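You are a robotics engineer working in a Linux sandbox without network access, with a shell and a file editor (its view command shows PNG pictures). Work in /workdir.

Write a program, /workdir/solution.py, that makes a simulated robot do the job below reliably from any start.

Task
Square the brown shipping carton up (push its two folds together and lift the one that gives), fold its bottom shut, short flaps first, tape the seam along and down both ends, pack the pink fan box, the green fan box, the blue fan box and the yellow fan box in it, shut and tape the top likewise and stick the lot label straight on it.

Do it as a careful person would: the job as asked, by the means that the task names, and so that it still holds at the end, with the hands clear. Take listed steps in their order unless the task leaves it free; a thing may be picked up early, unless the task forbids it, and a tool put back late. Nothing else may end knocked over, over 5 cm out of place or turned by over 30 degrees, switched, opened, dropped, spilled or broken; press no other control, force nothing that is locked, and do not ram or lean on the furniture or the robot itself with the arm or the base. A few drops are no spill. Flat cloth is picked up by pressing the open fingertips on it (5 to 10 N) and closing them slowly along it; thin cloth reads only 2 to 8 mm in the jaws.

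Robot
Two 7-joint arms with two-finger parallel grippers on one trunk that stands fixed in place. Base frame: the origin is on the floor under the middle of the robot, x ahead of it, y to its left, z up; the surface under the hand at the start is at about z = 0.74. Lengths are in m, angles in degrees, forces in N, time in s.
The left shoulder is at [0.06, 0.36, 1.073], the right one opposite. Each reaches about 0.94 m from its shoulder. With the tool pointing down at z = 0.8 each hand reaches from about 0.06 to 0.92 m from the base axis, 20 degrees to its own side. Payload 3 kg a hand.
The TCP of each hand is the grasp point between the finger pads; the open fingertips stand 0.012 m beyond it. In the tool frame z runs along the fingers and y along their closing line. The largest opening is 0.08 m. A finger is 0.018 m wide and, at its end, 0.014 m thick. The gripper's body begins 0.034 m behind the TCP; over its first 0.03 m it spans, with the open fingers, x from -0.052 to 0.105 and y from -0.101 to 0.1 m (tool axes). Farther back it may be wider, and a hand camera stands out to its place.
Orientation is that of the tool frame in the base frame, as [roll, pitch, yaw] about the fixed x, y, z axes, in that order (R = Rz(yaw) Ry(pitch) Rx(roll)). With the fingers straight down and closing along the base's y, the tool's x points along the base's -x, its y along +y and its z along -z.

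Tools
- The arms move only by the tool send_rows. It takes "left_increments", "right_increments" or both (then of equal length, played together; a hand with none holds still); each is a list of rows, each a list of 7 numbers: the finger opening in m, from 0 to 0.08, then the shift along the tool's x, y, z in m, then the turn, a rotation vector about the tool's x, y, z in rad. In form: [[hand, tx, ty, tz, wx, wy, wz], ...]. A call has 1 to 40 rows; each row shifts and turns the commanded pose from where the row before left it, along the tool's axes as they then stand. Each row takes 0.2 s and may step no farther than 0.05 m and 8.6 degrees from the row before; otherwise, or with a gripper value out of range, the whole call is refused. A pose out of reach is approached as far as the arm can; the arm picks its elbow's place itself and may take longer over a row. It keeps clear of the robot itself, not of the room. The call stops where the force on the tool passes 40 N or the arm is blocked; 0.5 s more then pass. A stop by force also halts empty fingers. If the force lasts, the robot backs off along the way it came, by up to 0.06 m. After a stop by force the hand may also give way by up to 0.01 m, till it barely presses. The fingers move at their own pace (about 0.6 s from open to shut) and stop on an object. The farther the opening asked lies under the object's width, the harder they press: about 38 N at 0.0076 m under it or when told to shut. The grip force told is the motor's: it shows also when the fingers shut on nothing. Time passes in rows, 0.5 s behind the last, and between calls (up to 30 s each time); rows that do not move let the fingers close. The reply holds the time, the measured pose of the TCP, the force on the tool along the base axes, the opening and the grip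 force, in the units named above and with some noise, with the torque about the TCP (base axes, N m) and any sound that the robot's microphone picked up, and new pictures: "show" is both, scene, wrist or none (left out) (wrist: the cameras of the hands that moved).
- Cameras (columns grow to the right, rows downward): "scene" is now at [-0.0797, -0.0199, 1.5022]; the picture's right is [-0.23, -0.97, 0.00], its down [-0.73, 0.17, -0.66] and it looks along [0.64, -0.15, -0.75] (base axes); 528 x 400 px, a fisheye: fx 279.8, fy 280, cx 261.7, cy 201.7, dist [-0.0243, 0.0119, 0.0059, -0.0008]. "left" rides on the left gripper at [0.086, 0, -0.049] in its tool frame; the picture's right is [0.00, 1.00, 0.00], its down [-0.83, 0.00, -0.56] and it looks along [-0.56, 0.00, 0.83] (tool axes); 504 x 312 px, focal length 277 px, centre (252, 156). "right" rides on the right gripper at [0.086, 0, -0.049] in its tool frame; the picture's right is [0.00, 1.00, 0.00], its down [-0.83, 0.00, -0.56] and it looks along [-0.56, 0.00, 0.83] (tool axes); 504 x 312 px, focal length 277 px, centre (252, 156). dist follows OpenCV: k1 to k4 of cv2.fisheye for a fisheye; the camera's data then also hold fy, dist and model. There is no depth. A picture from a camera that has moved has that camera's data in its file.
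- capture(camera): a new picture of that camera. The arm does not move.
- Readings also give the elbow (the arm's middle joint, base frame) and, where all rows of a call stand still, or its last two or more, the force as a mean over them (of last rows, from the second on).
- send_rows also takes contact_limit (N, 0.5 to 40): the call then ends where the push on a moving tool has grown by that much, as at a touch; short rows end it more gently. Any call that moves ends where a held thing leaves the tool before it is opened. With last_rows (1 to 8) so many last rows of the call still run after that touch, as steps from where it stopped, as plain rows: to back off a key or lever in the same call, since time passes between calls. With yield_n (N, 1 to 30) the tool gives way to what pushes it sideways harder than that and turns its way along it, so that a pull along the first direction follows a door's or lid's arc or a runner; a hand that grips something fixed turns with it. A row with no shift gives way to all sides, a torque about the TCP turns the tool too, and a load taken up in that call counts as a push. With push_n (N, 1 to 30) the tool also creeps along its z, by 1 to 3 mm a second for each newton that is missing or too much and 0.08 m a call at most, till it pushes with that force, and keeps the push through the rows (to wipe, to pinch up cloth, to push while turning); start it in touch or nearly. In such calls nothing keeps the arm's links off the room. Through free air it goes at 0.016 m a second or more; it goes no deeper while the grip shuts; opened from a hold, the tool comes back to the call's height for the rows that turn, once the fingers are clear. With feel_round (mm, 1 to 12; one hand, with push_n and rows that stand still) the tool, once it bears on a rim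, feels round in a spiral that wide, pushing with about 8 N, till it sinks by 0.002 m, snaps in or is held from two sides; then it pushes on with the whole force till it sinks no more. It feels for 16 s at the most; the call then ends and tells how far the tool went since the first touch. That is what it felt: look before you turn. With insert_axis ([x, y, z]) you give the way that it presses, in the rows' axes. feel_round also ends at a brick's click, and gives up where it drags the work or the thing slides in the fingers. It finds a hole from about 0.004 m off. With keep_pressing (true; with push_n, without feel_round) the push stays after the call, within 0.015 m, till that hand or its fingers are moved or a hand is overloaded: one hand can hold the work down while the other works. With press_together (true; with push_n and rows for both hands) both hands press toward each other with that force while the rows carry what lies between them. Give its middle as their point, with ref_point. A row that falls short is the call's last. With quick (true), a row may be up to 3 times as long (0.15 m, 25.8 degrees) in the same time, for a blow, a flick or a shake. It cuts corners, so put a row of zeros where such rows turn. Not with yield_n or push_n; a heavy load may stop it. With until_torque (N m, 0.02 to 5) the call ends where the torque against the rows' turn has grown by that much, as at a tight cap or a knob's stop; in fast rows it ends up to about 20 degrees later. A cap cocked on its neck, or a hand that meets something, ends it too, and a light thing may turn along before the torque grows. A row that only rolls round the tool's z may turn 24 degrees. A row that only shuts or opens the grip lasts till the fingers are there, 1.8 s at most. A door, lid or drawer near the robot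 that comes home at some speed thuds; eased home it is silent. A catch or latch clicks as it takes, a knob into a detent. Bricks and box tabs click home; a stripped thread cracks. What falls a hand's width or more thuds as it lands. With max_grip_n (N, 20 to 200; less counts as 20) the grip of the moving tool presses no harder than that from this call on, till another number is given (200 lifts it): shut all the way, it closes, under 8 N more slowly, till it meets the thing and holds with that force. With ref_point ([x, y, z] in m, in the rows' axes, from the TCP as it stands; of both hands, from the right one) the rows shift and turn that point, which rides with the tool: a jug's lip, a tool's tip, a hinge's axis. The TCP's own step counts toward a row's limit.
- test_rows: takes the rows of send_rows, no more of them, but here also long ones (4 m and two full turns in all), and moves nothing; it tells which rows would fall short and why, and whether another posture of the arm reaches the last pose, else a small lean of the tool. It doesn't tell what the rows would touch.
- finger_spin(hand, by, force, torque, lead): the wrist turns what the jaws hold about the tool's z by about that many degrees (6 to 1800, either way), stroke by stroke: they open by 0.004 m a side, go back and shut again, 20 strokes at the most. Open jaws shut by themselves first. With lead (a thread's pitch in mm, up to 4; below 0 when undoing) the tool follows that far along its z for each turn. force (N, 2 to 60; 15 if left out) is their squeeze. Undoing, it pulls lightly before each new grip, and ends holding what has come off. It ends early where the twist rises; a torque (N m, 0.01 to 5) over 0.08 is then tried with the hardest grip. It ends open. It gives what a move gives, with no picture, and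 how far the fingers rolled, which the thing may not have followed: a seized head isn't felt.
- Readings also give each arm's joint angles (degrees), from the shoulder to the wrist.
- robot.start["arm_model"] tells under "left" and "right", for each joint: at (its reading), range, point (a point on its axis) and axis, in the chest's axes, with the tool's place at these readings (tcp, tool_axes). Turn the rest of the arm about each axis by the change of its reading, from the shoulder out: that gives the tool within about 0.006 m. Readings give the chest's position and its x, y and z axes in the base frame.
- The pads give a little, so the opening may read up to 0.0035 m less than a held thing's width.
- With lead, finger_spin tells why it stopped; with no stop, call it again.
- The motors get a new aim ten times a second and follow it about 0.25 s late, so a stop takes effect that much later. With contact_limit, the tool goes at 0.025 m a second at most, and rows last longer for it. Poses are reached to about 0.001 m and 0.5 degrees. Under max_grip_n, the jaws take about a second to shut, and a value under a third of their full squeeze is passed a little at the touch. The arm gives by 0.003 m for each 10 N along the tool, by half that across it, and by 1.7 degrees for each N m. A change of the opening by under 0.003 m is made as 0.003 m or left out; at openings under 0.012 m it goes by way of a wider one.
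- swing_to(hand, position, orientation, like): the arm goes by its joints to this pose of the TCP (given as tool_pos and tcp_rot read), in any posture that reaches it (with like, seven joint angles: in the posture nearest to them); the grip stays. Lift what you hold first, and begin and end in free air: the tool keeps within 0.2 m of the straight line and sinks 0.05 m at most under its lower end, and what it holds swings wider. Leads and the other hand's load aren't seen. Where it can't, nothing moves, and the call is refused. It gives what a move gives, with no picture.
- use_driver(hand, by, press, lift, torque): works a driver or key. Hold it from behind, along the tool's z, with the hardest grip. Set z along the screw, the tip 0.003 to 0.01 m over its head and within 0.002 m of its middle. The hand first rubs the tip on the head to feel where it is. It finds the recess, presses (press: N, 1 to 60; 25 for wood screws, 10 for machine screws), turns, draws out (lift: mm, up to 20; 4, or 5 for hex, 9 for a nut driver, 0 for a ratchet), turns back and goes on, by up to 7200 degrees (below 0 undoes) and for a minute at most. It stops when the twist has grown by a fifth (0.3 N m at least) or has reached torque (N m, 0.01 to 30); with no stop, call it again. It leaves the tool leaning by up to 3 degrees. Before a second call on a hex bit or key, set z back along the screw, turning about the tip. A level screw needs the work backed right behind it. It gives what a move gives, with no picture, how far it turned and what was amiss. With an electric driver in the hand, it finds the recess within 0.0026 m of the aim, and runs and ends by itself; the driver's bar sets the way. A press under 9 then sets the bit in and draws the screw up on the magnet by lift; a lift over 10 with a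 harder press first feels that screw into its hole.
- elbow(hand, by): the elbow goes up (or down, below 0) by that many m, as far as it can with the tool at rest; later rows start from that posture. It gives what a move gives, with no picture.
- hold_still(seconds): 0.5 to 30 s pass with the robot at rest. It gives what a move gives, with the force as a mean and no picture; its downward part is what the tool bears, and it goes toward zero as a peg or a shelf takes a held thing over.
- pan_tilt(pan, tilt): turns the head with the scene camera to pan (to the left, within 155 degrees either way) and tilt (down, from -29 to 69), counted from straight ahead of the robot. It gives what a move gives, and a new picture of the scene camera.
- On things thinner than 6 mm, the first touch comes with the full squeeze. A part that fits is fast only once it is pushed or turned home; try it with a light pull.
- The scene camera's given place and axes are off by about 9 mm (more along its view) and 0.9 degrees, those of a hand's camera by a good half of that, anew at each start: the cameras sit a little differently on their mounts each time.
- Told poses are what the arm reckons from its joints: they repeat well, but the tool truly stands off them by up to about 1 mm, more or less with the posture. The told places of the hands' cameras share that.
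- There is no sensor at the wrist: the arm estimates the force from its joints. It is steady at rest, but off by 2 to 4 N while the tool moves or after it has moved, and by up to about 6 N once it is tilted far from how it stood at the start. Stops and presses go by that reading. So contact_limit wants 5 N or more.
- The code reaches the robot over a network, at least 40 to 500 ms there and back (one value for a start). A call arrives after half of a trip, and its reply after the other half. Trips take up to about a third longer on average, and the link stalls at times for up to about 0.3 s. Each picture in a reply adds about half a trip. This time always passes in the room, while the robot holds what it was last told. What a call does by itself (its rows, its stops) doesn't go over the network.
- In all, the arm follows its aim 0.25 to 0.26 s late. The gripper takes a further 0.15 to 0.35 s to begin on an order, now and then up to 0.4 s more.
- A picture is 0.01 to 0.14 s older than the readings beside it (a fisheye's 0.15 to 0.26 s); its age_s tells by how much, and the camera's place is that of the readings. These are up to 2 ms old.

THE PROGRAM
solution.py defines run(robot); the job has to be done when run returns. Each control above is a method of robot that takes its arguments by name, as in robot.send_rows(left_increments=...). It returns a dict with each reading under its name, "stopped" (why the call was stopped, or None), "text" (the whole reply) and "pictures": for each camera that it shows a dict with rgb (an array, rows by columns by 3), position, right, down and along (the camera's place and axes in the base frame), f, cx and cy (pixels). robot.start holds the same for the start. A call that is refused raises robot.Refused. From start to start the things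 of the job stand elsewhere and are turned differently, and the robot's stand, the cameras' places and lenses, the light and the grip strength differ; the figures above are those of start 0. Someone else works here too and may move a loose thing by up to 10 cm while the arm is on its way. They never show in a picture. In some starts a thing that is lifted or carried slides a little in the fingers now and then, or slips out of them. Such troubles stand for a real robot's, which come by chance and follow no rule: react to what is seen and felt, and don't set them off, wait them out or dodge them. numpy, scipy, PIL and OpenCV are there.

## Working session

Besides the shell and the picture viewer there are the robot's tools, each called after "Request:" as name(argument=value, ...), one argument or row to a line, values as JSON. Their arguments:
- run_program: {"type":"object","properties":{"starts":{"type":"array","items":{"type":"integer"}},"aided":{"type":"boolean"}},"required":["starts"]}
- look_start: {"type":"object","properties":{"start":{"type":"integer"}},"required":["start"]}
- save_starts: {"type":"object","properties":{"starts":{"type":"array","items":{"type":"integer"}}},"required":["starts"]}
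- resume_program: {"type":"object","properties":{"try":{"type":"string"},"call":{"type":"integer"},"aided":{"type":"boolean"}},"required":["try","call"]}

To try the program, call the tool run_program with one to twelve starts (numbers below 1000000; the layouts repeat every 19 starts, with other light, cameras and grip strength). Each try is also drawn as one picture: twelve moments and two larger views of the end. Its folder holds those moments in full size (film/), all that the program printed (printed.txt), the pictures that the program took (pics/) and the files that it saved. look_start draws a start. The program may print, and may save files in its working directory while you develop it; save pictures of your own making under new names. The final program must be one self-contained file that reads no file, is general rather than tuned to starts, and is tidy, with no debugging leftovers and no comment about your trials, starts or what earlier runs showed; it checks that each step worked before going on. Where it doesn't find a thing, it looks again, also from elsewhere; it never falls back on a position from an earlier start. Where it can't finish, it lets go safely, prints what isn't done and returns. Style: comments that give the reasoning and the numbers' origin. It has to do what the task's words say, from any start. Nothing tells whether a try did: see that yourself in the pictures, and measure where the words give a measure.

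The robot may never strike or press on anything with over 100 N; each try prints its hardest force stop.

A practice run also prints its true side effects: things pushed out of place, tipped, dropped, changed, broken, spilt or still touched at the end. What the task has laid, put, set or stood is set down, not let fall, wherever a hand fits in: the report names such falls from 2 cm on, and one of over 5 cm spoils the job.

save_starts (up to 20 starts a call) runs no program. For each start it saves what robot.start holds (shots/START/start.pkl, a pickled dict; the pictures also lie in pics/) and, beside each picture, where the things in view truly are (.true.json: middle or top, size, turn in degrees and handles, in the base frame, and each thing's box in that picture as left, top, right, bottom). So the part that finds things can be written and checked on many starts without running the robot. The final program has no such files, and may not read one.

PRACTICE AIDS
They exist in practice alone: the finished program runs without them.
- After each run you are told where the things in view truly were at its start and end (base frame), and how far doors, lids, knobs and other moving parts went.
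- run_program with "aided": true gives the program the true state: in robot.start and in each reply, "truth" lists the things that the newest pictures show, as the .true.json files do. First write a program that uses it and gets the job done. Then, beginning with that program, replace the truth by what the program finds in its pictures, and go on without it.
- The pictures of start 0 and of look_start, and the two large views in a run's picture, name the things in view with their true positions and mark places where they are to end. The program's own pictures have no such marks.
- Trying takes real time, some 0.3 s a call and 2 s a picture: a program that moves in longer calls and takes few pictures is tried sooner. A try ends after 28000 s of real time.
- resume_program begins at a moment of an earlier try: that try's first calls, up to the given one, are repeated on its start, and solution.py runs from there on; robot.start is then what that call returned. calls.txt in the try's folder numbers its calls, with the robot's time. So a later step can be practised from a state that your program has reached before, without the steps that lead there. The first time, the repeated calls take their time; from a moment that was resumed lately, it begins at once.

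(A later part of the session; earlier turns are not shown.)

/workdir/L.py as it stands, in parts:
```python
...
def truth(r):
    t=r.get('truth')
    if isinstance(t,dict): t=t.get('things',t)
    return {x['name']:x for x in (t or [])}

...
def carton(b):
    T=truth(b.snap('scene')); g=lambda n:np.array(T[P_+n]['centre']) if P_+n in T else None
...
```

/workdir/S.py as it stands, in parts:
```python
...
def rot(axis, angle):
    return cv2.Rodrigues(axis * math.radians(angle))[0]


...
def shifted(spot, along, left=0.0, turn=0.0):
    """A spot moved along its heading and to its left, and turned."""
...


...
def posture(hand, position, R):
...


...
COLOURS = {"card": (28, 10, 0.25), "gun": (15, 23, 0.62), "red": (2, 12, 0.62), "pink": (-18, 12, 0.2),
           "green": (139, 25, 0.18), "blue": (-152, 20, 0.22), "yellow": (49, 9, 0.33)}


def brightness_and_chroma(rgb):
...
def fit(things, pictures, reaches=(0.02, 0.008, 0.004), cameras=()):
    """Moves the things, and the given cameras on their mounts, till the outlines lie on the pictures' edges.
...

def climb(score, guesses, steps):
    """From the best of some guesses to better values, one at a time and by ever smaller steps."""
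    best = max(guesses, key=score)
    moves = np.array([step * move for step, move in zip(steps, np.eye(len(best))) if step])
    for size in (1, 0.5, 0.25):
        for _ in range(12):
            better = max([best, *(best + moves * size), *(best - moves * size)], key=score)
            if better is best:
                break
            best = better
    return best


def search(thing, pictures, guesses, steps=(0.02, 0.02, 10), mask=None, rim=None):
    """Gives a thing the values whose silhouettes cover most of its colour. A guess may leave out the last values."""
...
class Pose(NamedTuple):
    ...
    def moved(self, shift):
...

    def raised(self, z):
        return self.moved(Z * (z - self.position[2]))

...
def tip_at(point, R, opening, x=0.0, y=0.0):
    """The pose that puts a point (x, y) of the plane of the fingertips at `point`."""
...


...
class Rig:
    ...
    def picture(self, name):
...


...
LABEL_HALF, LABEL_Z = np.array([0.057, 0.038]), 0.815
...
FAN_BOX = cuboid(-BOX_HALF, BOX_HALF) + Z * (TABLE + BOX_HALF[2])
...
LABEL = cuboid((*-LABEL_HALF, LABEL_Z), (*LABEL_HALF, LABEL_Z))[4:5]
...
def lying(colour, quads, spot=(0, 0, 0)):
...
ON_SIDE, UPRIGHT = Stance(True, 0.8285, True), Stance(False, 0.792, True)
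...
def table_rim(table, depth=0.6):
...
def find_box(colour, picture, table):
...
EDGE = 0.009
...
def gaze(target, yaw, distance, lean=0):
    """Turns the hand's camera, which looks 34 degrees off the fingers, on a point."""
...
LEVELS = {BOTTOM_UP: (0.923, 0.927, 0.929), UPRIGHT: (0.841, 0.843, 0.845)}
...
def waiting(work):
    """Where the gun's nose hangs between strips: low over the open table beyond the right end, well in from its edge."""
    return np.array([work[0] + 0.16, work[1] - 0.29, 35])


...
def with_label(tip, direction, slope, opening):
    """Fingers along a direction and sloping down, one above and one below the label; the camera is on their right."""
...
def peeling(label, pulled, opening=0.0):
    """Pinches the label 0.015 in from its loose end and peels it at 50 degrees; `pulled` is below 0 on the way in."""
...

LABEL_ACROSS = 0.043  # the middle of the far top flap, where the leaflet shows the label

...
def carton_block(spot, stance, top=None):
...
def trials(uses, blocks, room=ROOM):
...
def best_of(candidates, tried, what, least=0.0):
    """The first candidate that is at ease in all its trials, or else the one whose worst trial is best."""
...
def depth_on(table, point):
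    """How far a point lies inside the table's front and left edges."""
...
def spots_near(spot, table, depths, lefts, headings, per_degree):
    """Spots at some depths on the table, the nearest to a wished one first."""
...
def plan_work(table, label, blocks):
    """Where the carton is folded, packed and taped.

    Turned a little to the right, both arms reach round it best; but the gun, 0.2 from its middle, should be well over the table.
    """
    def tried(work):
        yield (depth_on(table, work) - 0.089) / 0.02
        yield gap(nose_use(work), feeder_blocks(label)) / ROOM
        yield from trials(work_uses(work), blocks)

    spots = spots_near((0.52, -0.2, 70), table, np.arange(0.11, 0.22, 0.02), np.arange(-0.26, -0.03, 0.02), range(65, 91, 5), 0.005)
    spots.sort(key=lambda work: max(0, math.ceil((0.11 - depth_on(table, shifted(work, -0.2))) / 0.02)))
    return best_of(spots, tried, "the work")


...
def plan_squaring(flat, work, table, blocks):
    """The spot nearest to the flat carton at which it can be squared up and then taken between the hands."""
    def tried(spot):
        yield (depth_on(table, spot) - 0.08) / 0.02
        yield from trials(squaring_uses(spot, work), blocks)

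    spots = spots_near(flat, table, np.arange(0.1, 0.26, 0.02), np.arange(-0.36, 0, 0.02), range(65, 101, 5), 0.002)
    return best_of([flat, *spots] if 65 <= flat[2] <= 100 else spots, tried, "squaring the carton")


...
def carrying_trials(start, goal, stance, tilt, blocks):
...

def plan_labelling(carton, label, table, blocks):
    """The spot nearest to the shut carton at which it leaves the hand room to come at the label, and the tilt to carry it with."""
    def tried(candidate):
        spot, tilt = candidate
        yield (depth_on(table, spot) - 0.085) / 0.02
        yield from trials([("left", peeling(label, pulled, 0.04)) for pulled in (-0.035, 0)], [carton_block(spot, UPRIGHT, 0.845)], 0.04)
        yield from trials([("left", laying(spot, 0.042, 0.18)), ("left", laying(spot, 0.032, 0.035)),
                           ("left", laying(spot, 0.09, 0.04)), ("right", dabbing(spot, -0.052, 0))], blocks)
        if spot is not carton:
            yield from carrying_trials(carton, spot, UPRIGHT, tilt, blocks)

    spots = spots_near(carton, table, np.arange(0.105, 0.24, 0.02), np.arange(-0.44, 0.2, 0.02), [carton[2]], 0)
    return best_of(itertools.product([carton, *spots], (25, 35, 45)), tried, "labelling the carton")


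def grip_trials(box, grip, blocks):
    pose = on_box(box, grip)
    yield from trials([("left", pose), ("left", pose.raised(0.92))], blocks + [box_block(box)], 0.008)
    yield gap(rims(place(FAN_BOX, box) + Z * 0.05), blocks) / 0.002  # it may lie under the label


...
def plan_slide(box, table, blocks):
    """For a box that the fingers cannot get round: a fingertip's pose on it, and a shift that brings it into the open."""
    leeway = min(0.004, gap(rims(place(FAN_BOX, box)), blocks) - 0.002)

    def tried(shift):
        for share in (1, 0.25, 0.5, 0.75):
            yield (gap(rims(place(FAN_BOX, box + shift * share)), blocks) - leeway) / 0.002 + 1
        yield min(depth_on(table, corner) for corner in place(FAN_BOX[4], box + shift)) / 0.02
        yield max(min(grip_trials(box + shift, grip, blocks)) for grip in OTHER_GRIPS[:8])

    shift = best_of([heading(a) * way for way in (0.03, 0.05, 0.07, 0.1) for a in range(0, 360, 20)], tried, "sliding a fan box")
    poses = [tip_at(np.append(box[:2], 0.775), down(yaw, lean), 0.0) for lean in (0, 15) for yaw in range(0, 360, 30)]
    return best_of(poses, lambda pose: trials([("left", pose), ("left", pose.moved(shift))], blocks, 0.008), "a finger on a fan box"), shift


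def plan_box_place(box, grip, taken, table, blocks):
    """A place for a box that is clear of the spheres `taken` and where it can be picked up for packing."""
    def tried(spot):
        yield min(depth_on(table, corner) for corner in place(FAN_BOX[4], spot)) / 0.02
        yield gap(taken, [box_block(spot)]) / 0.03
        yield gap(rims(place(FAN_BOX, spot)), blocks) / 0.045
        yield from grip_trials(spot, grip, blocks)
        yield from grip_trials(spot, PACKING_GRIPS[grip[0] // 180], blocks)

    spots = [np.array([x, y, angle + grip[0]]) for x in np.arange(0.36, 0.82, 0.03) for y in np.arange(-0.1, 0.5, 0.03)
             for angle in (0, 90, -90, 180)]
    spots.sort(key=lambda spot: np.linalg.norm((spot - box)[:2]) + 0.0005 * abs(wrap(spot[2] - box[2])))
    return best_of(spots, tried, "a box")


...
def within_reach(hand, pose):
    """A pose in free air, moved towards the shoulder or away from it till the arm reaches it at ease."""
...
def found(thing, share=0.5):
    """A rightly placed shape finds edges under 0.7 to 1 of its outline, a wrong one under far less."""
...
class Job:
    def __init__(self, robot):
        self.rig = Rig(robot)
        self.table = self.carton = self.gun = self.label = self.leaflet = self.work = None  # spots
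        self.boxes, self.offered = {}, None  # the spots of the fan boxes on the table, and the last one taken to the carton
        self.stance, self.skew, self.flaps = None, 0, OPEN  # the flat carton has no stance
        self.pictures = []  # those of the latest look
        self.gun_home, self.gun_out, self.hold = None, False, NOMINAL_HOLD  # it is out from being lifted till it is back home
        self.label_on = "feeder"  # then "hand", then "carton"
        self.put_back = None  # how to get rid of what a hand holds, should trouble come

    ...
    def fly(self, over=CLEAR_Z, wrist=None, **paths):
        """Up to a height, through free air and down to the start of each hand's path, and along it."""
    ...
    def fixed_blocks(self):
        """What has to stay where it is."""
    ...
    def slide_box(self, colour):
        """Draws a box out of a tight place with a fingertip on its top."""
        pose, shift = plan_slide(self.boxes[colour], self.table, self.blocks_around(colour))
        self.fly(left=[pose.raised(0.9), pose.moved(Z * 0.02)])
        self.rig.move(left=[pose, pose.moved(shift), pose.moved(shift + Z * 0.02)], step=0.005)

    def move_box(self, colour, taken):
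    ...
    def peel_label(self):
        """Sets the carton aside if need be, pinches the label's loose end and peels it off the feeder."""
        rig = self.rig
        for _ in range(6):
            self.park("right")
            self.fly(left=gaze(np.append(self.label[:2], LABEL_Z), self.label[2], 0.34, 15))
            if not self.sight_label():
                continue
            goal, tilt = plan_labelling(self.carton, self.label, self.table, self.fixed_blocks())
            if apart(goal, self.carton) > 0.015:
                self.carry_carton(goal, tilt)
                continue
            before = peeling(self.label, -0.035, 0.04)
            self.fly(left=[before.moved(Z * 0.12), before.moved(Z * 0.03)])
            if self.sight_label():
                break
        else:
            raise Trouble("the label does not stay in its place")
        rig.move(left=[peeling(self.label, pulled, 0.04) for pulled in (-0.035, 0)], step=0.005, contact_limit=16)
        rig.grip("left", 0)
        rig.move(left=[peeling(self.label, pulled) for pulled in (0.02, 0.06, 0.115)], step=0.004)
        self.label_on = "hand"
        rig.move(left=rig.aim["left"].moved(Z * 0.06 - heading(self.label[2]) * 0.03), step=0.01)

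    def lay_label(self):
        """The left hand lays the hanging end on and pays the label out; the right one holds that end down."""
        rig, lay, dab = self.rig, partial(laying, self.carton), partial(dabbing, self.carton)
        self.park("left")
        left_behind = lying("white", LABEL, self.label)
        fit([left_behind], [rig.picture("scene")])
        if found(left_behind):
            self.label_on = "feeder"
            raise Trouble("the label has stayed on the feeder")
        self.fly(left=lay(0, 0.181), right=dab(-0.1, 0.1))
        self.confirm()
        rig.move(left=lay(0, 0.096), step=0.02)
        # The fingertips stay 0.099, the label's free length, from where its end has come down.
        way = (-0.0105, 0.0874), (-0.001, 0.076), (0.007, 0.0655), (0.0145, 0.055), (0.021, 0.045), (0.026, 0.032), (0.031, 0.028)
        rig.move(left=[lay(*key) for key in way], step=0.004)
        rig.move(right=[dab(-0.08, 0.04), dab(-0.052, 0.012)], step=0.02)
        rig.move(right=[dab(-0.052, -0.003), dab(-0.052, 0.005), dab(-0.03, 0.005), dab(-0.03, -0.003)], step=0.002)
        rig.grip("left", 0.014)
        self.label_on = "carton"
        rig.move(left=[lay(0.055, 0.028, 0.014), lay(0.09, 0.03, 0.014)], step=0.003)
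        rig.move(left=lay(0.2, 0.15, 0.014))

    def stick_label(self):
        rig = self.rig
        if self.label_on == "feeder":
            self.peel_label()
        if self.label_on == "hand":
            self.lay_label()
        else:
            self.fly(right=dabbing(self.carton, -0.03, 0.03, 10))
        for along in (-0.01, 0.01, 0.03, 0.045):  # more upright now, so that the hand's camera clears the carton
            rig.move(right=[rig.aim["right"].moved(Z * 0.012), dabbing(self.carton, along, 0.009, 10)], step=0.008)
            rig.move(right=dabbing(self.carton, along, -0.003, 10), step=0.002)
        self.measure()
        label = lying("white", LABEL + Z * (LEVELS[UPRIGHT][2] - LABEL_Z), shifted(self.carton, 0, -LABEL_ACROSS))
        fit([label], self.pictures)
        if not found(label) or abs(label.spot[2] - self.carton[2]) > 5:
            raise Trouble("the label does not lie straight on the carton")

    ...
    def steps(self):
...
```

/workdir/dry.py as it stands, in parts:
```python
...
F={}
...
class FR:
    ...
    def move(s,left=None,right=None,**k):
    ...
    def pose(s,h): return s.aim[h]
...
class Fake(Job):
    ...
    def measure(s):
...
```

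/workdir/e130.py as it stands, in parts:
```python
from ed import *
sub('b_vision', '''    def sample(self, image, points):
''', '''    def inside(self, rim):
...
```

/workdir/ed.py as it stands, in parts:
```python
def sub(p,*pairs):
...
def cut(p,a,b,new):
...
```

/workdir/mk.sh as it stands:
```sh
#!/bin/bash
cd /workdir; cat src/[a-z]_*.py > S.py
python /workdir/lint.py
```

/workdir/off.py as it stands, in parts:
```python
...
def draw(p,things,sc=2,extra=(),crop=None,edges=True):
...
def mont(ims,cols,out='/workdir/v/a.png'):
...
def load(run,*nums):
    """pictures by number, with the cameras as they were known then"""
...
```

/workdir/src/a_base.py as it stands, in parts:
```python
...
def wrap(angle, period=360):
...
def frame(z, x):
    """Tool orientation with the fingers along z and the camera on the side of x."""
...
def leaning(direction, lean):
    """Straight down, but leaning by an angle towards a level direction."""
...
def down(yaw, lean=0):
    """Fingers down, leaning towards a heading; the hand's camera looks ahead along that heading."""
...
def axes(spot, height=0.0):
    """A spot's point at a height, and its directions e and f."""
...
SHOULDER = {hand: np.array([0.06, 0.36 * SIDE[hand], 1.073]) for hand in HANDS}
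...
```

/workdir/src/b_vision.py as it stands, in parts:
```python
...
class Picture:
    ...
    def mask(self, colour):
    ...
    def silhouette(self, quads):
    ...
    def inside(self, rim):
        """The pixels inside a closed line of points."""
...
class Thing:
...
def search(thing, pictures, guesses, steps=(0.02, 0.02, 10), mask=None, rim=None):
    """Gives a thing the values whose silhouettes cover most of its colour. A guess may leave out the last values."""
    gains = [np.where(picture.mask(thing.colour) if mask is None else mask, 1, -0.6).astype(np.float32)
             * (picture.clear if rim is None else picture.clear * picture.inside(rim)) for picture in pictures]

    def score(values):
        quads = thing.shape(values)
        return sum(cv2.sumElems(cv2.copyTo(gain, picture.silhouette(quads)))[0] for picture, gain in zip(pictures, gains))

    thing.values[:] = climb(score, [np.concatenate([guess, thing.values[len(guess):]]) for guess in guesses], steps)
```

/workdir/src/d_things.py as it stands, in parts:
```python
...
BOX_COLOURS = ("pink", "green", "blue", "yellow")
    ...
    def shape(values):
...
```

```bash
cd /workdir && cat ed.py && cat > e1.py <<'EOF'
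from ed import *
sub('b_vision', '''    gains = [np.where(picture.mask(thing.colour) if mask is None else mask, 1, -0.6).astype(np.float32)
             * (picture.clear if rim is None else picture.clear * picture.inside(rim)) for picture in pictures]
''', '''    def gain_of(picture):
        elsewhere = -0.6 * ~picture.mask("white") if thing.colour in BOX_COLOURS else -0.6  # the fan boxes bear white print
        gain = np.where(picture.mask(thing.colour) if mask is None else mask, 1, elsewhere).astype(np.float32)
        return gain * (picture.clear if rim is None else picture.clear * picture.inside(rim))
''', '''    def score(values):
        quads = thing.shape(values)
        return sum(cv2.sumElems(cv2.copyTo(gain, picture.silhouette(quads)))[0] for picture, gain in zip(pictures, gains))

''', '''    def score(values):
        quads = thing.shape(values)
        return sum(cv2.sumElems(cv2.copyTo(gain, picture.silhouette(quads)))[0] for picture, gain in zip(pictures, gains))

    gains = [gain_of(picture) for picture in pictures]
''')
sub('b_vision', '''        return gain * (picture.clear if rim is None else picture.clear * picture.inside(rim))

''', '''        return gain * (picture.clear if rim is None else picture.clear * picture.inside(rim))

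''')
EOF
python e1.py; grep -n "BOX_COLOURS =" src/*.py; sed -n '/^def search/,$p' src/b_vision.py; sed -n '/^def find(/,/^def find_flat/p' src/d_things.py; grep -n "def find_box" -A14 src/d_things.py
```

```text
def sub(p,*pairs):
    p='/workdir/src/'+p+'.py'; s=open(p).read()
    for a,b in zip(pairs[::2],pairs[1::2]):
        assert s.count(a)>=1,(p,a); s=s.replace(a,b)
    open(p,'w').write(s)
def cut(p,a,b,new):
    p='/workdir/src/'+p+'.py'; s=open(p).read(); i=s.index(a); j=s.index(b,i) if b else len(s)
    open(p,'w').write(s[:i]+new+s[j:])
src/d_things.py:11:BOX_COLOURS = ("pink", "green", "blue", "yellow")
def search(thing, pictures, guesses, steps=(0.02, 0.02, 10), mask=None, rim=None):
    """Gives a thing the values whose silhouettes cover most of its colour. A guess may leave out the last values."""
    def gain_of(picture):
        elsewhere = -0.6 * ~picture.mask("white") if thing.colour in BOX_COLOURS else -0.6  # the fan boxes bear white print
        gain = np.where(picture.mask(thing.colour) if mask is None else mask, 1, elsewhere).astype(np.float32)
        return gain * (picture.clear if rim is None else picture.clear * picture.inside(rim))

    def score(values):
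        quads = thing.shape(values)
        return sum(cv2.sumElems(cv2.copyTo(gain, picture.silhouette(quads)))[0] for picture, gain in zip(pictures, gains))

    gains = [gain_of(picture) for picture in pictures]
    thing.values[:] = climb(score, [np.concatenate([guess, thing.values[len(guess):]]) for guess in guesses], steps)
def find(thing, picture, table, area, height, headings, depth=0.6):
    """Searches the table for a thing, starting at each patch of its colour that has about its `area` (m^2)."""
    points, rim = over_table(table, height, depth), table_rim(table, depth)
    patches = np.uint8(picture.sample(picture.mask(thing.colour) * picture.clear * picture.inside(rim), points) > 0.5)
    patches = cv2.morphologyEx(patches, cv2.MORPH_CLOSE, np.ones((3, 3), np.uint8))
    count, labels, stats, _ = cv2.connectedComponentsWithStats(patches)
    middles = [points[labels == i].mean(0)[:2] for i in range(1, count) if stats[i, cv2.CC_STAT_AREA] * CELL ** 2 > 0.2 * area]
    if not middles:
        raise Trouble(f"nothing {thing.colour} was found on the table")
    search(thing, [picture], [(*middle, angle) for middle in middles for angle in headings], rim=rim)
    return thing


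def find_box(colour, picture, table):
    return find(lying(colour, FAN_BOX), picture, table, 0.008, 0.77, range(0, 180, 20))


def find_gun(picture, table):
    """The roll alone does not tell the heading, so the search starts all round it."""
    gun = find(lying("gun", GUN + Z * GUN_Z), picture, table, 0.012, GUN_Z, range(0, 360, 30))
    roll = place(ROLL, gun.spot)
    search(gun, [picture], [(*(roll - rot(Z, a) @ ROLL)[:2], a) for a in range(0, 360, 6)], steps=(0.01, 0.01, 4))
    gun.values[2] = wrap(gun.values[2])
    return gun


def without_tape(pictures, spot, top):
    """The tape on the carton is as orange as the gun's roll, so all but red is hidden along it."""
    band = place(SHUT_CARTON * [1, 0.4, 1] + Z * top, spot)
    for picture in pictures:
        picture.clear[(picture.silhouette(band) > 0) & ~picture.mask("red")] = 0
    return pictures


def find_gun_part(pictures, table):
    """The point over the table that most pictures show amid the gun's colour."""
    points = np.array([grid(table, np.arange(0, 0.6, 0.012), np.arange(-TABLE_WIDTH, 0, 0.012), z) for z in np.arange(GUN_Z, 1, 0.015)])
    votes = sum(picture.sample(cv2.blur(np.float32(picture.mask("gun") * picture.clear), (21, 21)), points) for picture in pictures)
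    return points.reshape(-1, 3)[votes.argmax()]


def find_fallen_gun(pictures, part):
    """The gun's frame, whichever way up it has landed, from a point on the roll or the handle."""
    def turned(angles):
        return rot(Z, angles[0]) @ rot(Y, angles[1]) @ rot(X, angles[2])

    def gun_frame(values):
        return Pose(values[:3] - turned(values[3:]) @ ROLL, turned(values[3:]))

    def gains(picture):
        coloured, red = picture.mask("gun"), picture.mask("red")
        miss = np.where(picture.mask("card"), -0.1, -0.6)  # the carton may hide a part
        layers = np.where(coloured, 1 - 0.8 * red, miss), np.where(coloured, 0.2 + 0.8 * red, miss), -0.6 * coloured
        return [np.float32(layer * picture.clear) for layer in layers]

    def score(values):
        """The gun's parts are painted over each other as they are seen."""
        gun, total = gun_frame(values), 0
        for picture, (orange, red, steel) in views:
            from_below = (picture.data["position"] - gun.position) @ gun.R[:, 2] < 0
            red_parts = np.concatenate([GUN[:6], HUB * [1, 1, -1 if from_below else 1]])
            seen = np.zeros_like(red)
            for gain, quads in [(orange, GUN[6:]), (red, red_parts), (steel, PLATE)][:2 + from_below]:
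                cv2.copyTo(gain, picture.silhouette(gun.carrying(quads)), seen)
            total += seen.sum()
        return total

    def guesses(attitude):
        anchors = itertools.product(range(0, 360, 15), ((0, 0, 0), (0, 0.035, 0), (-0.1, -0.026, 0), (-0.15, -0.026, 0)))
        return [np.append(part - turned((turn, *attitude)) @ anchor, (turn, *attitude)) for turn, anchor in anchors]

    views = [(picture, gains(picture)) for picture in pictures]
    steps, attitudes = (0.015, 0.015, 0.015, 12, 15, 20), itertools.product((-10, 45), (0, 90, 180, 270))
    best = climb(score, [climb(score, guesses(attitude), steps) for attitude in attitudes], np.divide(steps, 2))
    area = sum(np.sum(picture.silhouette(gun_frame(best).carrying(GUN)) * picture.clear) for picture in pictures)
    if score(best) <= 0.18 * area:  # rightly placed it scores 0.27 to 0.85 a pixel, else under 0.1
        raise Trouble("the tape gun was not found")
    return gun_frame(best)


def find_label(picture, table):
    """The white label is told from other white things by the dark feeder that it lies on."""
    inner = np.array([*place([0.05, -0.03, 0], table)[:2], table[2]])
    feeder = find(lying("dark", FEEDER), picture, inner, 0.012, 0.79, range(0, 360, 30), depth=0.5)
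    label = lying("white", LABEL)
    middle = place([0.03, 0, 0], feeder.spot)
    near = middle + Z * LABEL_Z + [heading(a) * 0.11 for a in range(0, 360, 20)]
    guesses = [(middle[0] + dx, middle[1], angle) for dx in (-0.03, 0) for angle in range(-90, 90, 12)]
    search(label, [picture], guesses, steps=(0.01, 0.01, 8), rim=near)
    label.values[2] = wrap(label.values[2], 180)  # a feeder offers the loose end to the worker
    return label


def find_leaflet(picture, table):
    leaflet = lying("white", LEAFLET)
    board = cv2.morphologyEx(np.uint8(picture.mask("white")), cv2.MORPH_CLOSE, np.ones((11, 11), np.uint8))
    guesses = grid(table, np.arange(0.3, 0.6, 0.05), np.arange(-1.1, -0.1, 0.06), 0).reshape(-1, 3) + [0, 0, table[2]]
    search(leaflet, [picture], guesses, steps=(0.02, 0.02, 4), mask=board)
    return leaflet


def find_flat_carton(picture, table):
136:def find_box(colour, picture, table):
137-    return find(lying(colour, FAN_BOX), picture, table, 0.008, 0.77, range(0, 180, 20))
138-
139-
140-def find_gun(picture, table):
141-    """The roll alone does not tell the heading, so the search starts all round it."""
142-    gun = find(lying("gun", GUN + Z * GUN_Z), picture, table, 0.012, GUN_Z, range(0, 360, 30))
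143-    roll = place(ROLL, gun.spot)
144-    search(gun, [picture], [(*(roll - rot(Z, a) @ ROLL)[:2], a) for a in range(0, 360, 6)], steps=(0.01, 0.01, 4))
145-    gun.values[2] = wrap(gun.values[2])
146-    return gun
147-
148-
149-def without_tape(pictures, spot, top):
150-    """The tape on the carton is as orange as the gun's roll, so all but red is hidden along it."""
```

```bash
cd /workdir && cat > e2.py <<'EOF'
from ed import *
sub('d_things','BOX_COLOURS = ("pink", "green", "blue", "yellow")\n','')
sub('b_vision','''"yellow": (49, 9, 0.33)}
''','''"yellow": (49, 9, 0.33)}
BOX_COLOURS = ("pink", "green", "blue", "yellow")
''')
EOF
python e2.py; ./mk.sh; cat > k104.py <<'EOF'
from off import *
import re,sys
from multiprocessing import Pool
def one(f):
    run=f.split('/')[1]; out=[]
    if not glob.glob(f'runs/{run}/state1.pkl'): return out
    table=pickle.load(open(f'runs/{run}/state1.pkl','rb'))[1][1]['table']; L=open(f).read().splitlines()
    for i,l in enumerate(L):
        m=re.match(r"FIT (pink|green|blue|yellow) \['p(\d+)_l', 'p(\d+)_s'\] \[([^]]*)\].*true \[([^]]*)\] (\S+)",l)
        if m and re.search(r' 0\.(9|899|898|901|902) ?\s*\]',L[i-1]):
            ps=load(run,int(m[2]),int(m[3])); T=np.array([*map(float,m[5].split(',')[:2]),float(m[6])]); old=np.array(m[4].split(),float)
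            b=lying(m[1],FAN_BOX,T+[0.002,-0.002,1]); sh=(0,-0.04,0.04,-0.08,0.08)
            search(b,ps,[shifted(b.spot,a,c) for a in sh for c in sh],rim=table_rim(table)); fit([b],ps)
            out.append((run,m[2],m[1],np.linalg.norm((old-T)[:2]),np.linalg.norm((b.spot-T)[:2]),b.match))
    return out
with Pool(2) as P: R=sum(P.map(one,sorted(glob.glob('runs/12[5-8]_*/log.txt')+glob.glob('runs/131_*/log.txt'))),[])
print(len(R),'old>6mm',sum(r[3]>0.006 for r in R),'new>6mm',sum(r[4]>0.006 for r in R))
for r in R:
    if r[4]>0.006: print(r[:3],np.round(r[3:],3))
EOF
time python k104.py
```

```text
338 old>6mm 38 new>6mm 9
('128_start105', '008', 'green') [0.001 0.02  0.882]
('131_start124', '008', 'green') [0.039 0.01  0.722]
('131_start124', '012', 'green') [0.029 0.01  0.722]
('131_start124', '016', 'green') [0.029 0.01  0.75 ]
('131_start124', '024', 'green') [0.001 0.015 0.694]
('131_start124', '029', 'green') [0.04  0.016 0.75 ]
('131_start124', '061', 'green') [0.04  0.015 0.758]
('131_start131', '064', 'pink') [0.068 0.048 0.493]
('131_start131', '073', 'pink') [0.068 0.048 0.529]
real	0m14.758s
user	0m24.984s
sys	0m0.671s
```

```bash
cd /workdir && cat > k101.py <<'EOF'
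from off import *
ims=[]
for run,n,c in (('131_start124',8,'green'),('128_start105',8,'green'),('131_start131',64,'pink')):
    ps=load(run,n,n+1); T=ps[0].truth.get(c+' fan box') or ps[1].truth[c+' fan box']; T=np.array([*T['centre'][:2],T['yaw']])
    table=pickle.load(open(f'runs/{run}/state1.pkl','rb'))[1][1]['table']
    b=lying(c,FAN_BOX,T+[0.002,-0.002,1]); sh=(0,-0.04,0.04,-0.08,0.08)
    search(b,ps,[shifted(b.spot,a,c) for a in sh for c in sh],rim=table_rim(table)); print(T,b.spot); fit([b],ps); print(b.spot)
    ims.append(draw(ps[0],[b],1)); m=np.dstack([ps[0].mask(c),ps[0].mask('white'),ps[0].inside(table_rim(table))*0.4])*255; ims.append(np.uint8(m))
mont(ims,2)
EOF
python k101.py; grep -n "def table_rim" -A8 src/d_things.py
```

```text
[  0.661   0.    -80.   ] [  0.663  -0.012 -79.   ]
[  0.6622  -0.0099 -79.2957]
[  0.661   0.    -80.   ] [  0.663  -0.017 -79.   ]
[  0.6635  -0.0196 -79.793 ]
[ 0.48   0.289 90.   ] [ 0.4813  0.342  88.5   ]
[ 0.4808  0.3373 89.2757]
117:def table_rim(table, depth=0.6):
118-    top = over_table(table, TABLE, depth)
119-    return np.concatenate([top[0], top[:, -1], top[-1, ::-1], top[::-1, 0]])
120-
121-
122-def find(thing, picture, table, area, height, headings, depth=0.6):
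123-    """Searches the table for a thing, starting at each patch of its colour that has about its `area` (m^2)."""
124-    points, rim = over_table(table, height, depth), table_rim(table, depth)
125-    patches = np.uint8(picture.sample(picture.mask(thing.colour) * picture.clear * picture.inside(rim), points) > 0.5)
```

View /workdir/v/a.png

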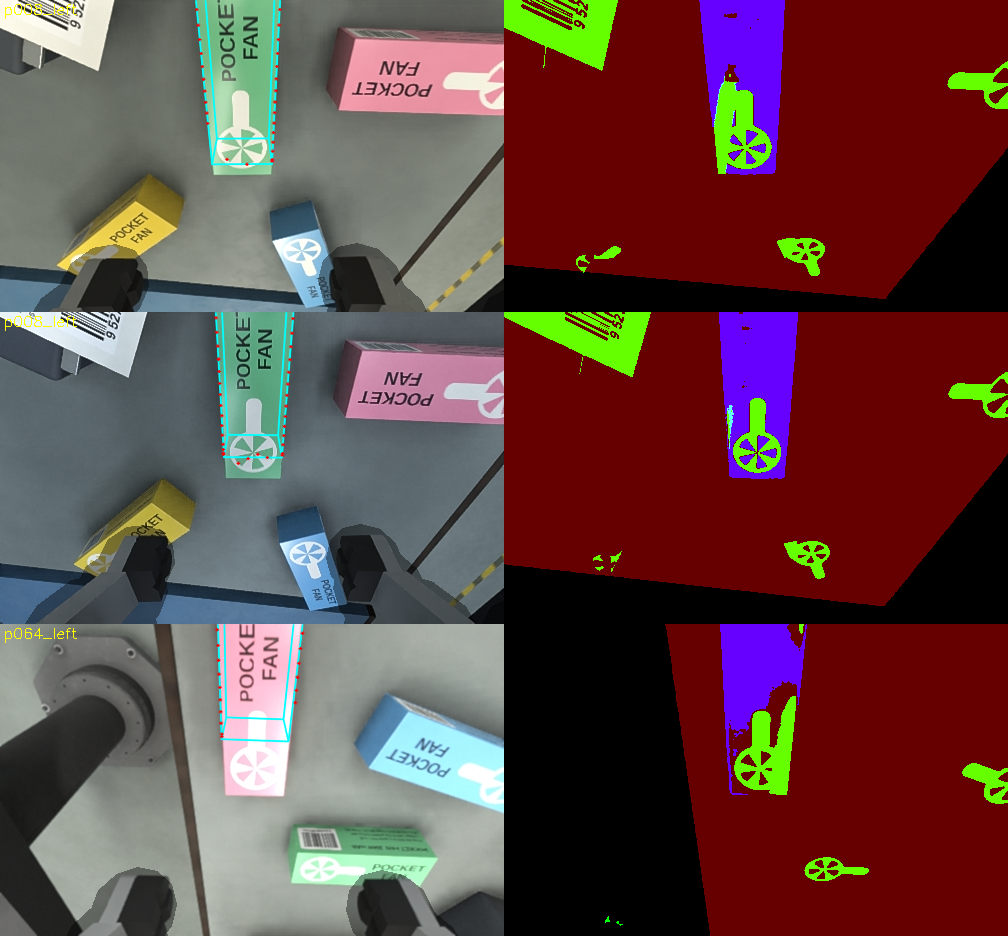

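```bash
cd /workdir && cat > e3.py <<'EOF'
from ed import *
cut('b_vision','    def gain_of(picture):','    def score(values):','''    def gain_of(picture):
        coloured, elsewhere = picture.mask(thing.colour) if mask is None else mask, -0.6
        counted = picture.clear if rim is None else picture.clear * picture.inside(rim)
        if thing.colour in BOX_COLOURS:  # print and glare cover much of a fan box, but its outline is convex
            coloured, elsewhere = hulls(coloured * counted), -0.6 * ~picture.mask("white")
        return np.float32(np.where(coloured, 1, elsewhere) * counted)

''')
sub('b_vision','''def search(thing,''','''def hulls(mask):
    """The patches of a mask, each filled out to its convex hull."""
    image = np.uint8(mask)
    for contour in cv2.findContours(image, cv2.RETR_EXTERNAL, cv2.CHAIN_APPROX_SIMPLE)[0]:
        cv2.fillConvexPoly(image, cv2.convexHull(contour), 1)
    return image


def search(thing,''')
EOF
python e3.py; ./mk.sh; python k104.py
```

```text
338 old>6mm 38 new>6mm 7
('128_start105', '008', 'green') [0.001 0.01  0.861]
('131_start124', '008', 'green') [0.039 0.01  0.722]
('131_start124', '012', 'green') [0.029 0.01  0.722]
('131_start124', '016', 'green') [0.029 0.01  0.75 ]
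('131_start124', '024', 'green') [0.001 0.015 0.694]
('131_start124', '029', 'green') [0.04  0.016 0.75 ]
('131_start124', '045', 'green') [0.04  0.011 0.743]
```

```bash
cd /workdir && python k101.py; sed -n '/^def outline/,/^def fit/p' src/b_vision.py | tail -42
```

```text
[  0.661   0.    -80.   ] [  0.663  -0.012 -79.   ]
[  0.6622  -0.0099 -79.2957]
[  0.661   0.    -80.   ] [  0.663  -0.012 -79.   ]
[  0.6617  -0.0097 -79.7416]
[ 0.48   0.289 90.   ] [ 0.482  0.292 91.   ]
[ 0.4804  0.2893 89.9639]

    Gives the number of outline points in view, and for those where an edge was found: their place in the model
    (corner, next corner, share of the way), the outward direction and the edge's pixel.
    """
    corners = thing.quads()
    first = np.arange(corners.size // 3)
    second = np.roll(first.reshape(-1, 4), -1, 1).ravel()
    silhouette, corners = picture.silhouette(corners), corners.reshape(-1, 3)
    _, once = np.unique(np.round(corners[first] + corners[second], 5), axis=0, return_index=True)
    counts = np.ceil(np.linalg.norm(corners[first] - corners[second], axis=1)[once] / 0.008).astype(int)
    first, second = np.repeat(first[once], counts), np.repeat(second[once], counts)
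    share = np.concatenate([(np.arange(n) + 0.5) / n for n in counts if n])[:, None]
    points = corners[first] * (1 - share) + corners[second] * share
    uv = picture.project(points)
    along = picture.project(points + 0.01 * (corners[second] - corners[first])) - uv
    normal = along[:, ::-1] * [1, -1] / (np.linalg.norm(along, axis=1, keepdims=True) + 1e-9)
    sides = pixels(silhouette, uv[:, None] + normal[:, None] * [[-1.8], [1.8]])
    normal *= np.sign(sides[:, :1] - sides[:, 1:])
    in_view = pixels(picture.clear, uv[:, None] + normal[:, None] * [[-4], [4]]).min(1) > 0.99
    keep = np.flatnonzero((abs(sides[:, 0] - sides[:, 1]) > 0.9) & in_view)
    if not len(keep):
        return 0, None
    span = max(2.0, reach * picture.data["f"] / np.linalg.norm(points[keep].mean(0) - picture.data["position"]))
    steps = np.arange(-math.ceil(span) - 3, math.ceil(span) + 3.1, 0.5)
    line = uv[keep, None] + normal[keep, None] * steps[:, None]
    profile = pixels(picture.signal(thing.colour), line)
    inside, outside = profile[:, :-12], profile[:, 12:]
    is_edge = ((pixels(picture.mask(thing.colour), line)[:, 2:-10] > 0.5) & (pixels(picture.clear, line)[:, 12:] > 0.99)
               & (outside < (0.75 if thing.colour == "white" else 0.4) * inside))
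    strength = (profile[:, 4:-8] - profile[:, 8:-4]) * is_edge * (1 - 0.5 * (steps[6:-6] / steps[-1]) ** 2)
    best = strength.argmax(1)
    found = (strength.max(1) > 3) & (best > 0) & (best < strength.shape[1] - 1)
    # The edge is the centroid of the fall within 2.5 pixels of its steepest place.
    window = best[:, None] + np.arange(1, 12)
    fall = np.maximum(-np.diff(np.take_along_axis(profile, window, 1)), 0) ** 2 + 1e-9
    offset = ((steps[window[:, :-1]] + 0.25) * fall).sum(1) / fall.sum(1)
    seen, keep = len(keep), keep[found]
    edge = uv[keep] + normal[keep] * offset[found, None]
    return seen, (first[keep], second[keep], share[keep], normal[keep], edge)


def fit(things, pictures, reaches=(0.02, 0.008, 0.004), cameras=()):
```

```bash
cd /workdir && cat > e4.py <<'EOF'
from ed import *
sub('b_vision','''def climb(score, guesses, steps):
    """From the best of some guesses to better values, one at a time and by ever smaller steps."""
    best = max(guesses, key=score)
    moves = np.array([step * move for step, move in zip(steps, np.eye(len(best))) if step])
''','''def climb(score, guesses, steps, turn=0):
    """From the best of some guesses to better values, one at a time and by ever smaller steps.

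    The first two values step along axes turned by an angle: a long thing has to slide along itself.
    """
    best = max(guesses, key=score)
    moves = np.array([step * move for step, move in zip(steps, np.eye(len(best))) if step])
    moves[:, :2] = moves[:, :2] @ rot(Z, turn)[:2, :2].T
''','''    thing.values[:] = climb(score, [np.concatenate([guess, thing.values[len(guess):]]) for guess in guesses], steps)
''','''    guesses = [np.concatenate([guess, thing.values[len(guess):]]) for guess in guesses]
    thing.values[:] = climb(score, guesses, steps, thing.values[2] if thing.colour in BOX_COLOURS else 0)
''')
EOF
python e4.py; ./mk.sh; python k104.py; cat > k105.py <<'EOF'
from off import *
import re,sys
from multiprocessing import Pool
def one(f):
    run=f.split('/')[1]; out=[]
    if not glob.glob(f'runs/{run}/state1.pkl'): return out
    table=pickle.load(open(f'runs/{run}/state1.pkl','rb'))[1][1]['table']; L=open(f).read().splitlines()
    for i,l in enumerate(L):
        m=re.match(r"FIT (pink|green|blue|yellow) \['p(\d+)_s'\] \[([^]]*)\] m(\S+).*true \[([^]]*)\] (\S+)",l)
        if m and int(m[2])>0 and i%3==0:
            p=load(run,int(m[2]))[0]; T=np.array([*map(float,m[5].split(',')[:2]),float(m[6])]); old=np.array(m[3].split(),float)
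            try: b=find_box(m[1],p,table); fit([b],[p])
            except Trouble: out.append((run,m[2],m[1],np.linalg.norm((old-T)[:2]),9,0)); continue
            out.append((run,m[2],m[1],np.linalg.norm((old-T)[:2]),np.linalg.norm((b.spot-T)[:2]),b.match,float(m[4])))
    return out
with Pool(2) as P: R=sum(P.map(one,sorted(glob.glob('runs/12[7-8]_*/log.txt')+glob.glob('runs/131_*/log.txt'))),[])
print(len(R),'old>6mm',sum(r[3]>0.006 for r in R),'new>6mm',sum(r[4]>0.006 for r in R))
for r in R:
    if r[4]>0.006 or r[5]<0.55: print(r[:3],np.round(r[3:],3))
EOF
time python k105.py | tail -20
```

```text
338 old>6mm 38 new>6mm 0
513 old>6mm 2 new>6mm 0
real	0m15.000s
user	0m25.968s
sys	0m0.610s
```

```bash
cd /workdir && cat > e5.py <<'EOF'
from ed import *
sub('e_poses','''    """Where the gun's nose hangs between strips: low over the open table beyond the right end, well in from its edge."""
    return np.array([work[0] + 0.16, work[1] - 0.29, 35])''','''    """Where the gun's nose hangs between strips: low over the open table beyond the right end.

    Should it fall, that is well in from the table's edge and still within reach.
    """
    return np.array([min(work[0] + 0.16, 0.69), work[1] - 0.29, 35])''')
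cut('e_poses','LABEL_ACROSS = ',None,'''LABEL_ACROSS = (-0.043, 0.043)  # the middles of the top flaps; the leaflet shows the label on the far one


def laying(place_for_label, along, height, opening=0.0):
    middle, e, _ = axes(place_for_label, LEVELS[UPRIGHT][2] + height)
    return with_label(middle + e * along, -e, 55, opening)


def dabbing(place_for_label, along, height, lean=25):
    middle, e, _ = axes(place_for_label, LEVELS[UPRIGHT][2] + height)
    return tip_at(middle + e * along, frame(leaning(e, lean), -e), 0.03, EDGE)
''')
cut('f_plan','def plan_labelling','def grip_trials','''def plan_labelling(carton, label, table, blocks):
    """The flap for the label, the nearest spot at which the shut carton lets the hand come at the feeder, and the tilt to carry it with."""
    def tried(candidate):
        across, spot, tilt = candidate
        lay, dab = partial(laying, shifted(spot, 0, across)), partial(dabbing, shifted(spot, 0, across))
        yield (depth_on(table, spot) - 0.085) / 0.02
        yield from trials([("left", peeling(label, pulled, 0.04)) for pulled in (-0.035, 0)], [carton_block(spot, UPRIGHT, 0.845)], 0.04)
        yield from trials([("left", lay(-0.011, 0.181)), ("left", lay(-0.011, 0.087)), ("left", lay(0.09, 0.03)), ("left", lay(0.2, 0.15)),
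                           ("right", dab(-0.052, 0)), ("right", dab(0.056, 0, 10))], blocks)
        if spot is not carton:
            yield from carrying_trials(carton, spot, UPRIGHT, tilt, blocks)

    spots = spots_near(carton, table, np.arange(0.105, 0.24, 0.02), np.arange(-0.44, 0.2, 0.02), [carton[2], carton[2] - 15], 0.005)
    return best_of(itertools.product(LABEL_ACROSS, [carton, *spots], (25, 35, 45)), tried, "labelling the carton")


''')
sub('g_job','''        self.label_on = "feeder"  # then "hand", then "carton"
''','''        self.label_on, self.label_across = "feeder", None  # then in the "hand", then on the "carton"
''','''            self.fly(left=gaze(np.append(self.label[:2], LABEL_Z), self.label[2], 0.34, 15))''',
'''            self.fly(left=within_reach("left", gaze(np.append(self.label[:2], LABEL_Z), self.label[2], 0.34, 15)))''',
'''            goal, tilt = plan_labelling(''','''            self.label_across, goal, tilt = plan_labelling(''',
'''        rig, lay, dab = self.rig, partial(laying, self.carton), partial(dabbing, self.carton)
''','''        rig, lay, dab = self.rig, partial(laying, self.place_for_label()), partial(dabbing, self.place_for_label())
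''','''    def lay_label(self):''','''    def place_for_label(self):
        return shifted(self.carton, 0, self.label_across)

    def lay_label(self):''')
cut('g_job','''        if self.label_on == "hand":
            self.lay_label()''','''        fit([label], self.pictures)
        if not found(label) or abs''','''        dab = partial(dabbing, self.place_for_label(), lean=10)  # more upright, so that the hand's camera clears the carton
        if self.label_on == "hand":
            self.lay_label()
        else:
            self.fly(right=dab(-0.03, 0.03))
        for along in (-0.01, 0.01, 0.03, 0.045):
            rig.move(right=[rig.aim["right"].moved(Z * 0.012), dab(along, 0.009)], step=0.008)
            rig.move(right=dab(along, -0.003), step=0.002)
        self.measure()
        label = lying("white", LABEL + Z * (LEVELS[UPRIGHT][2] - LABEL_Z), self.place_for_label())
''')
# work spot
sub('f_plan','''    spots = spots_near((0.52, -0.2, 70), table, np.arange(0.11, 0.22, 0.02), np.arange(-0.26, -0.03, 0.02), range(65, 91, 5), 0.005)
    spots.sort(key=lambda work: max(0, math.ceil((0.11 - depth_on(table, shifted(work, -0.2))) / 0.02)))
''','''    spots = spots_near((0.52, -0.2, 70), table, np.arange(0.11, 0.22, 0.02), np.arange(-0.26, -0.03, 0.02), range(65, 91, 5), 0.005)
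    # Left of -0.15, the left upper arm would pass through the upright while its hand holds the flaps.
    spots.sort(key=lambda work: (work[1] > -0.15, max(0, math.ceil((0.1 - depth_on(table, shifted(work, -0.2))) / 0.02))))
''')
sub('f_plan','''    spots = spots_near(flat, table, np.arange(0.1, 0.26, 0.02), np.arange(-0.36, 0, 0.02), range(65, 101, 5), 0.002)
''','''    spots = spots_near(flat, table, np.arange(0.1, 0.26, 0.02), np.arange(-0.36, 0, 0.02), range(65, 101, 5), 0.002)
    spots.sort(key=lambda spot: spot[2] > 90)  # a drag falls short, so it aims well inside what will do
''')
sub('f_plan','''    poses = [tip_at(np.append(box[:2], 0.775), down(yaw, lean), 0.0) for lean in (0, 15) for yaw in range(0, 360, 30)]
''','''    poses = [tip_at(np.append(box[:2], 0.775), down(yaw, lean), 0.0, -EDGE * np.sign(lean)) for lean in (0, 15, 30) for yaw in range(0, 360, 30)]
''','''    spots.sort(key=lambda spot: np.linalg.norm((spot - box)[:2]) + 0.0005 * abs(wrap(spot[2] - box[2])))
''','''    # Someone may move it on, so it should not lie at the end of the arm's reach.
    spots.sort(key=lambda spot: np.linalg.norm((spot - box)[:2]) + 0.0005 * abs(wrap(spot[2] - box[2]))
               + 2 * max(0, math.dist(spot[:2], SHOULDER["left"][:2]) - 0.7))
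''')
sub('g_job','''        self.fly(left=[pose.raised(0.9), pose.moved(Z * 0.02)])
        self.rig.move(left=[pose, pose.moved(shift), pose.moved(shift + Z * 0.02)], step=0.005)
''','''        self.fly(left=[pose.raised(0.9), pose.moved(Z * 0.015)])
        self.rig.move(left=pose, step=0.002)
        self.rig.move(left=[pose.moved(shift), pose.moved(shift + Z * 0.02)], step=0.005)
''')
EOF
python e5.py; ./mk.sh; sed -n '/^def down/,/^def /p;/^def leaning/,/^def /p' src/a_base.py;  time python dry.py 1 0 2>&1 | cut -c1-330 | tail -25
```

```text
def leaning(direction, lean):
    """Straight down, but leaning by an angle towards a level direction."""
    return direction * sind(lean) - Z * cosd(lean)


def down(yaw, lean=0):
def down(yaw, lean=0):
    """Fingers down, leaning towards a heading; the hand's camera looks ahead along that heading."""
    return frame(leaning(heading(yaw), lean), -heading(yaw))


def axes(spot, height=0.0):
0 0 [ 0.57 -0.18 80.  ] b>0.66,0.14 g>0.48,0.08 p>0.51,0.23 y>0.72,0.14 carry[0.02 0.2  0.  ]
1 0 [ 0.488 -0.16  80.   ] p>0.39,0.29 g>0.54,0.32 carry[-0.03 -0.19  0.  ]
2 0 [ 0.578 -0.18  90.   ] g>0.51,0.14 p>0.72,0.29 drag y>0.75,0.23 carry[ 0.02 -0.13  0.  ]
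3 0 [ 0.468 -0.2   80.   ] slide g [0.02 0.1 ] p>0.39,0.17 g>0.42,0.11
4 0 [ 0.5  -0.18 85.  ] p>0.42,0.20 drag
5 0 [ 0.598 -0.16  85.   ] p>0.51,0.08 drag carry[ 0.02 -0.06  0.  ]
6 0 [ 0.6  -0.16 85.  ] p>0.78,0.38 drag slide y [0.01 0.05] y>0.75,0.26
7 0 [ 0.538 -0.2   75.   ] g>0.42,0.02 p>0.42,0.20 drag carry[-0.03  0.24  0.  ]
8 0 [ 0.57 -0.18 80.  ] b>0.63,0.14 g>0.48,0.08 p>0.78,0.23 drag slide y [0.01 0.03] y>0.72,0.14 carry[ -0.02   0.25 -15.  ]
9 0 [ 0.548 -0.2   85.   ] p>0.75,0.38 drag
10 0 [ 0.57 -0.18 80.  ] g>0.48,0.08 p>0.66,0.23 carry[ 0.01 -0.12  0.  ]
11 0 [ 0.518 -0.18  85.   ] g>0.48,0.38 p>0.81,0.26 drag carry[ 0.01 -0.06  0.  ]
12 0 [ 0.518 -0.18  80.   ] g>0.78,0.23 drag TROUBLE in stick the label on: there is no room for labelling the carton
13 0 [ 0.498 -0.18  85.   ] p>0.69,0.32 drag slide y [0.07 0.  ] y>0.75,0.29 carry[ 0.01 -0.04  0.  ]
14 0 [ 0.548 -0.2   85.   ] p>0.78,0.38 drag carry[ 0.01 -0.02  0.  ]
15 0 [ 0.598 -0.16  85.   ] g>0.51,0.08 p>0.75,0.11 drag y>0.75,0.23 carry[ 0.   -0.14  0.  ]
16 0 [ 0.43 -0.2  90.  ] g>0.42,0.26 p>0.60,0.32 drag drag drag b>0.54,0.20 carry[ 0.01 -0.06  0.  ]
17 0 [ 0.548 -0.2   85.   ] p>0.48,0.29 drag y>0.72,0.17 carry[-0.01 -0.04  0.  ]
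18 0 [ 0.598 -0.16  85.   ] p>0.72,0.20 drag carry[ 0.01 -0.09  0.  ]
bad 1 of 19
real	0m31.054s
user	0m59.799s
sys	0m0.149s
```

```bash
cd /workdir && python - <<'EOF'
from ed import *
sub('f_plan','0.0, -EDGE * np.sign(lean))','0.0, EDGE * np.sign(lean))')
EOF
./mk.sh; cat > k106.py <<'EOF'
from dry import *
j=Fake(12,0,0); print(F[12],j.table,j.label,j.leaflet,j.gun)
label,table,blocks=j.label,j.table,j.fixed_blocks()
print([round(posture('left',*peeling(label,p,0.04)[:2])[1],1) for p in (-0.035,0,0.06,0.115)], peeling(label,-0.035).position)
for carton in (np.array([0.518,-0.18,80]),np.array([0.512,-0.18,76])):
  print('carton',carton)
  for y in np.arange(-0.44,0.2,0.04):
    spot=np.array([table[0]+0.105,y,carton[2]]); lay, dab = partial(laying, shifted(spot, 0, -0.043)), partial(dabbing, shifted(spot, 0, -0.043))
    a=min(trials([("left", peeling(label, pulled, 0.04)) for pulled in (-0.035, 0)], [carton_block(spot, UPRIGHT, 0.845)], 0.04))
    b=list(trials([("left", lay(-0.011, 0.181)), ("left", lay(-0.011, 0.087)), ("left", lay(0.09, 0.03)), ("left", lay(0.2, 0.15)),("right", dab(-0.052, 0)), ("right", dab(0.056, 0, 10))], blocks))
    print(round(y,2),round(a,2),np.round(b,1),[round(min(carrying_trials(carton,spot,UPRIGHT,t,blocks)),1) for t in (25,35,45)])
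EOF
python k106.py
```

```text
runs/131_start50/state1.pkl [0.368 0.332 0.   ] [ 0.714 -0.071 61.675] [ 0.834 -0.337  0.909] [  0.641  -0.67  -17.38 ]
[-1, -1, -1, -1] [ 0.673 -0.147  0.828]
carton [ 0.518 -0.18  80.   ]
-0.44 -0.12 [-0.1 -0.1  2.1  5.4  4.5  3.8] [1, 1, 1]
-0.4 -0.12 [-0.1 -0.1  3.8  6.4  4.1  3.7] [1, 1, 1]
-0.36 -0.12 [1.2 1.8 5.2 7.3 3.8 3.7] [1, 1, 1]
-0.32 -0.12 [3.4 3.8 6.2 8.1 3.7 3.8] [1, 1, 1]
-0.28 -0.12 [4.9 5.1 7.1 8.1 3.5 3.9] [1, 1, 1]
-0.24 -0.12 [6.  6.3 7.3 7.5 3.5 4.2] [1, 1, 1]
-0.2 -0.12 [7.1 7.3 8.1 6.9 3.6 4.5] [1, 1, 1]
-0.16 -0.12 [7.9 8.1 7.5 6.5 3.7 4.9] [1, 1, 1]
-0.12 -0.12 [8.1 8.  6.9 6.2 3.9 5.3] [1, 1, 1]
-0.08 -0.12 [7.4 7.3 6.4 5.9 4.2 5.9] [1, 1, 1]
-0.04 -0.12 [6.8 6.6 5.9 5.7 4.5 6.5] [1, 1, 1]
-0.0 -0.12 [6.4 6.1 5.5 5.5 4.9 7.2] [1, 1, 1]
0.04 -0.12 [5.9 5.6 5.3 5.5 5.4 7.9] [1, 1, 1]
0.08 -0.12 [5.5 5.2 5.  5.5 6.  8. ] [1, 1, 1]
0.12 -0.12 [5.2 4.9 4.9 5.7 6.3 7. ] [1, 1, 1]
0.16 -0.12 [5.  4.6 4.9 5.9 6.3 5.9] [1, 1, 1]
carton [ 0.512 -0.18  76.   ]
-0.44 -0.12 [-0.1 -0.1  1.   4.6  4.3  3.8] [1, 1, 1]
-0.4 -0.12 [-0.1 -0.1  3.2  5.7  3.9  3.7] [1, 1, 1]
-0.36 -0.12 [0.5 1.3 4.6 6.6 3.7 3.8] [1, 1, 1]
-0.32 -0.12 [3.  3.4 5.7 7.4 3.5 3.8] [1, 1, 1]
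-0.28 -0.12 [4.5 4.8 6.8 8.1 3.4 4. ] [1, 1, 1]
-0.24 -0.12 [5.8 6.  6.4 8.  3.4 4.2] [1, 1, 1]
-0.2 -0.12 [6.8 7.  7.2 7.6 3.4 4.5] [1, 1, 1]
-0.16 -0.12 [7.6 7.9 7.8 7.1 3.6 4.9] [1, 1, 1]
-0.12 -0.12 [8.3 8.1 7.2 6.8 3.7 5.3] [1, 1, 1]
-0.08 -0.12 [7.7 7.5 6.7 6.5 4.1 5.8] [1, 1, 1]
-0.04 -0.12 [7.  6.8 6.2 6.3 4.4 6.4] [1, 1, 1]
-0.0 -0.12 [6.5 6.3 5.8 6.1 4.8 7.1] [1, 1, 1]
0.04 -0.12 [6.1 5.8 5.6 6.1 5.3 7.9] [1, 1, 1]
0.08 -0.12 [5.8 5.4 5.3 6.1 5.8 8. ] [1, 1, 1]
0.12 -0.12 [5.5 5.1 5.2 6.2 6.  7.1] [1, 1, 1]
0.16 -0.12 [5.2 4.8 5.2 6.3 6.1 6. ] [1, 1, 1]
```

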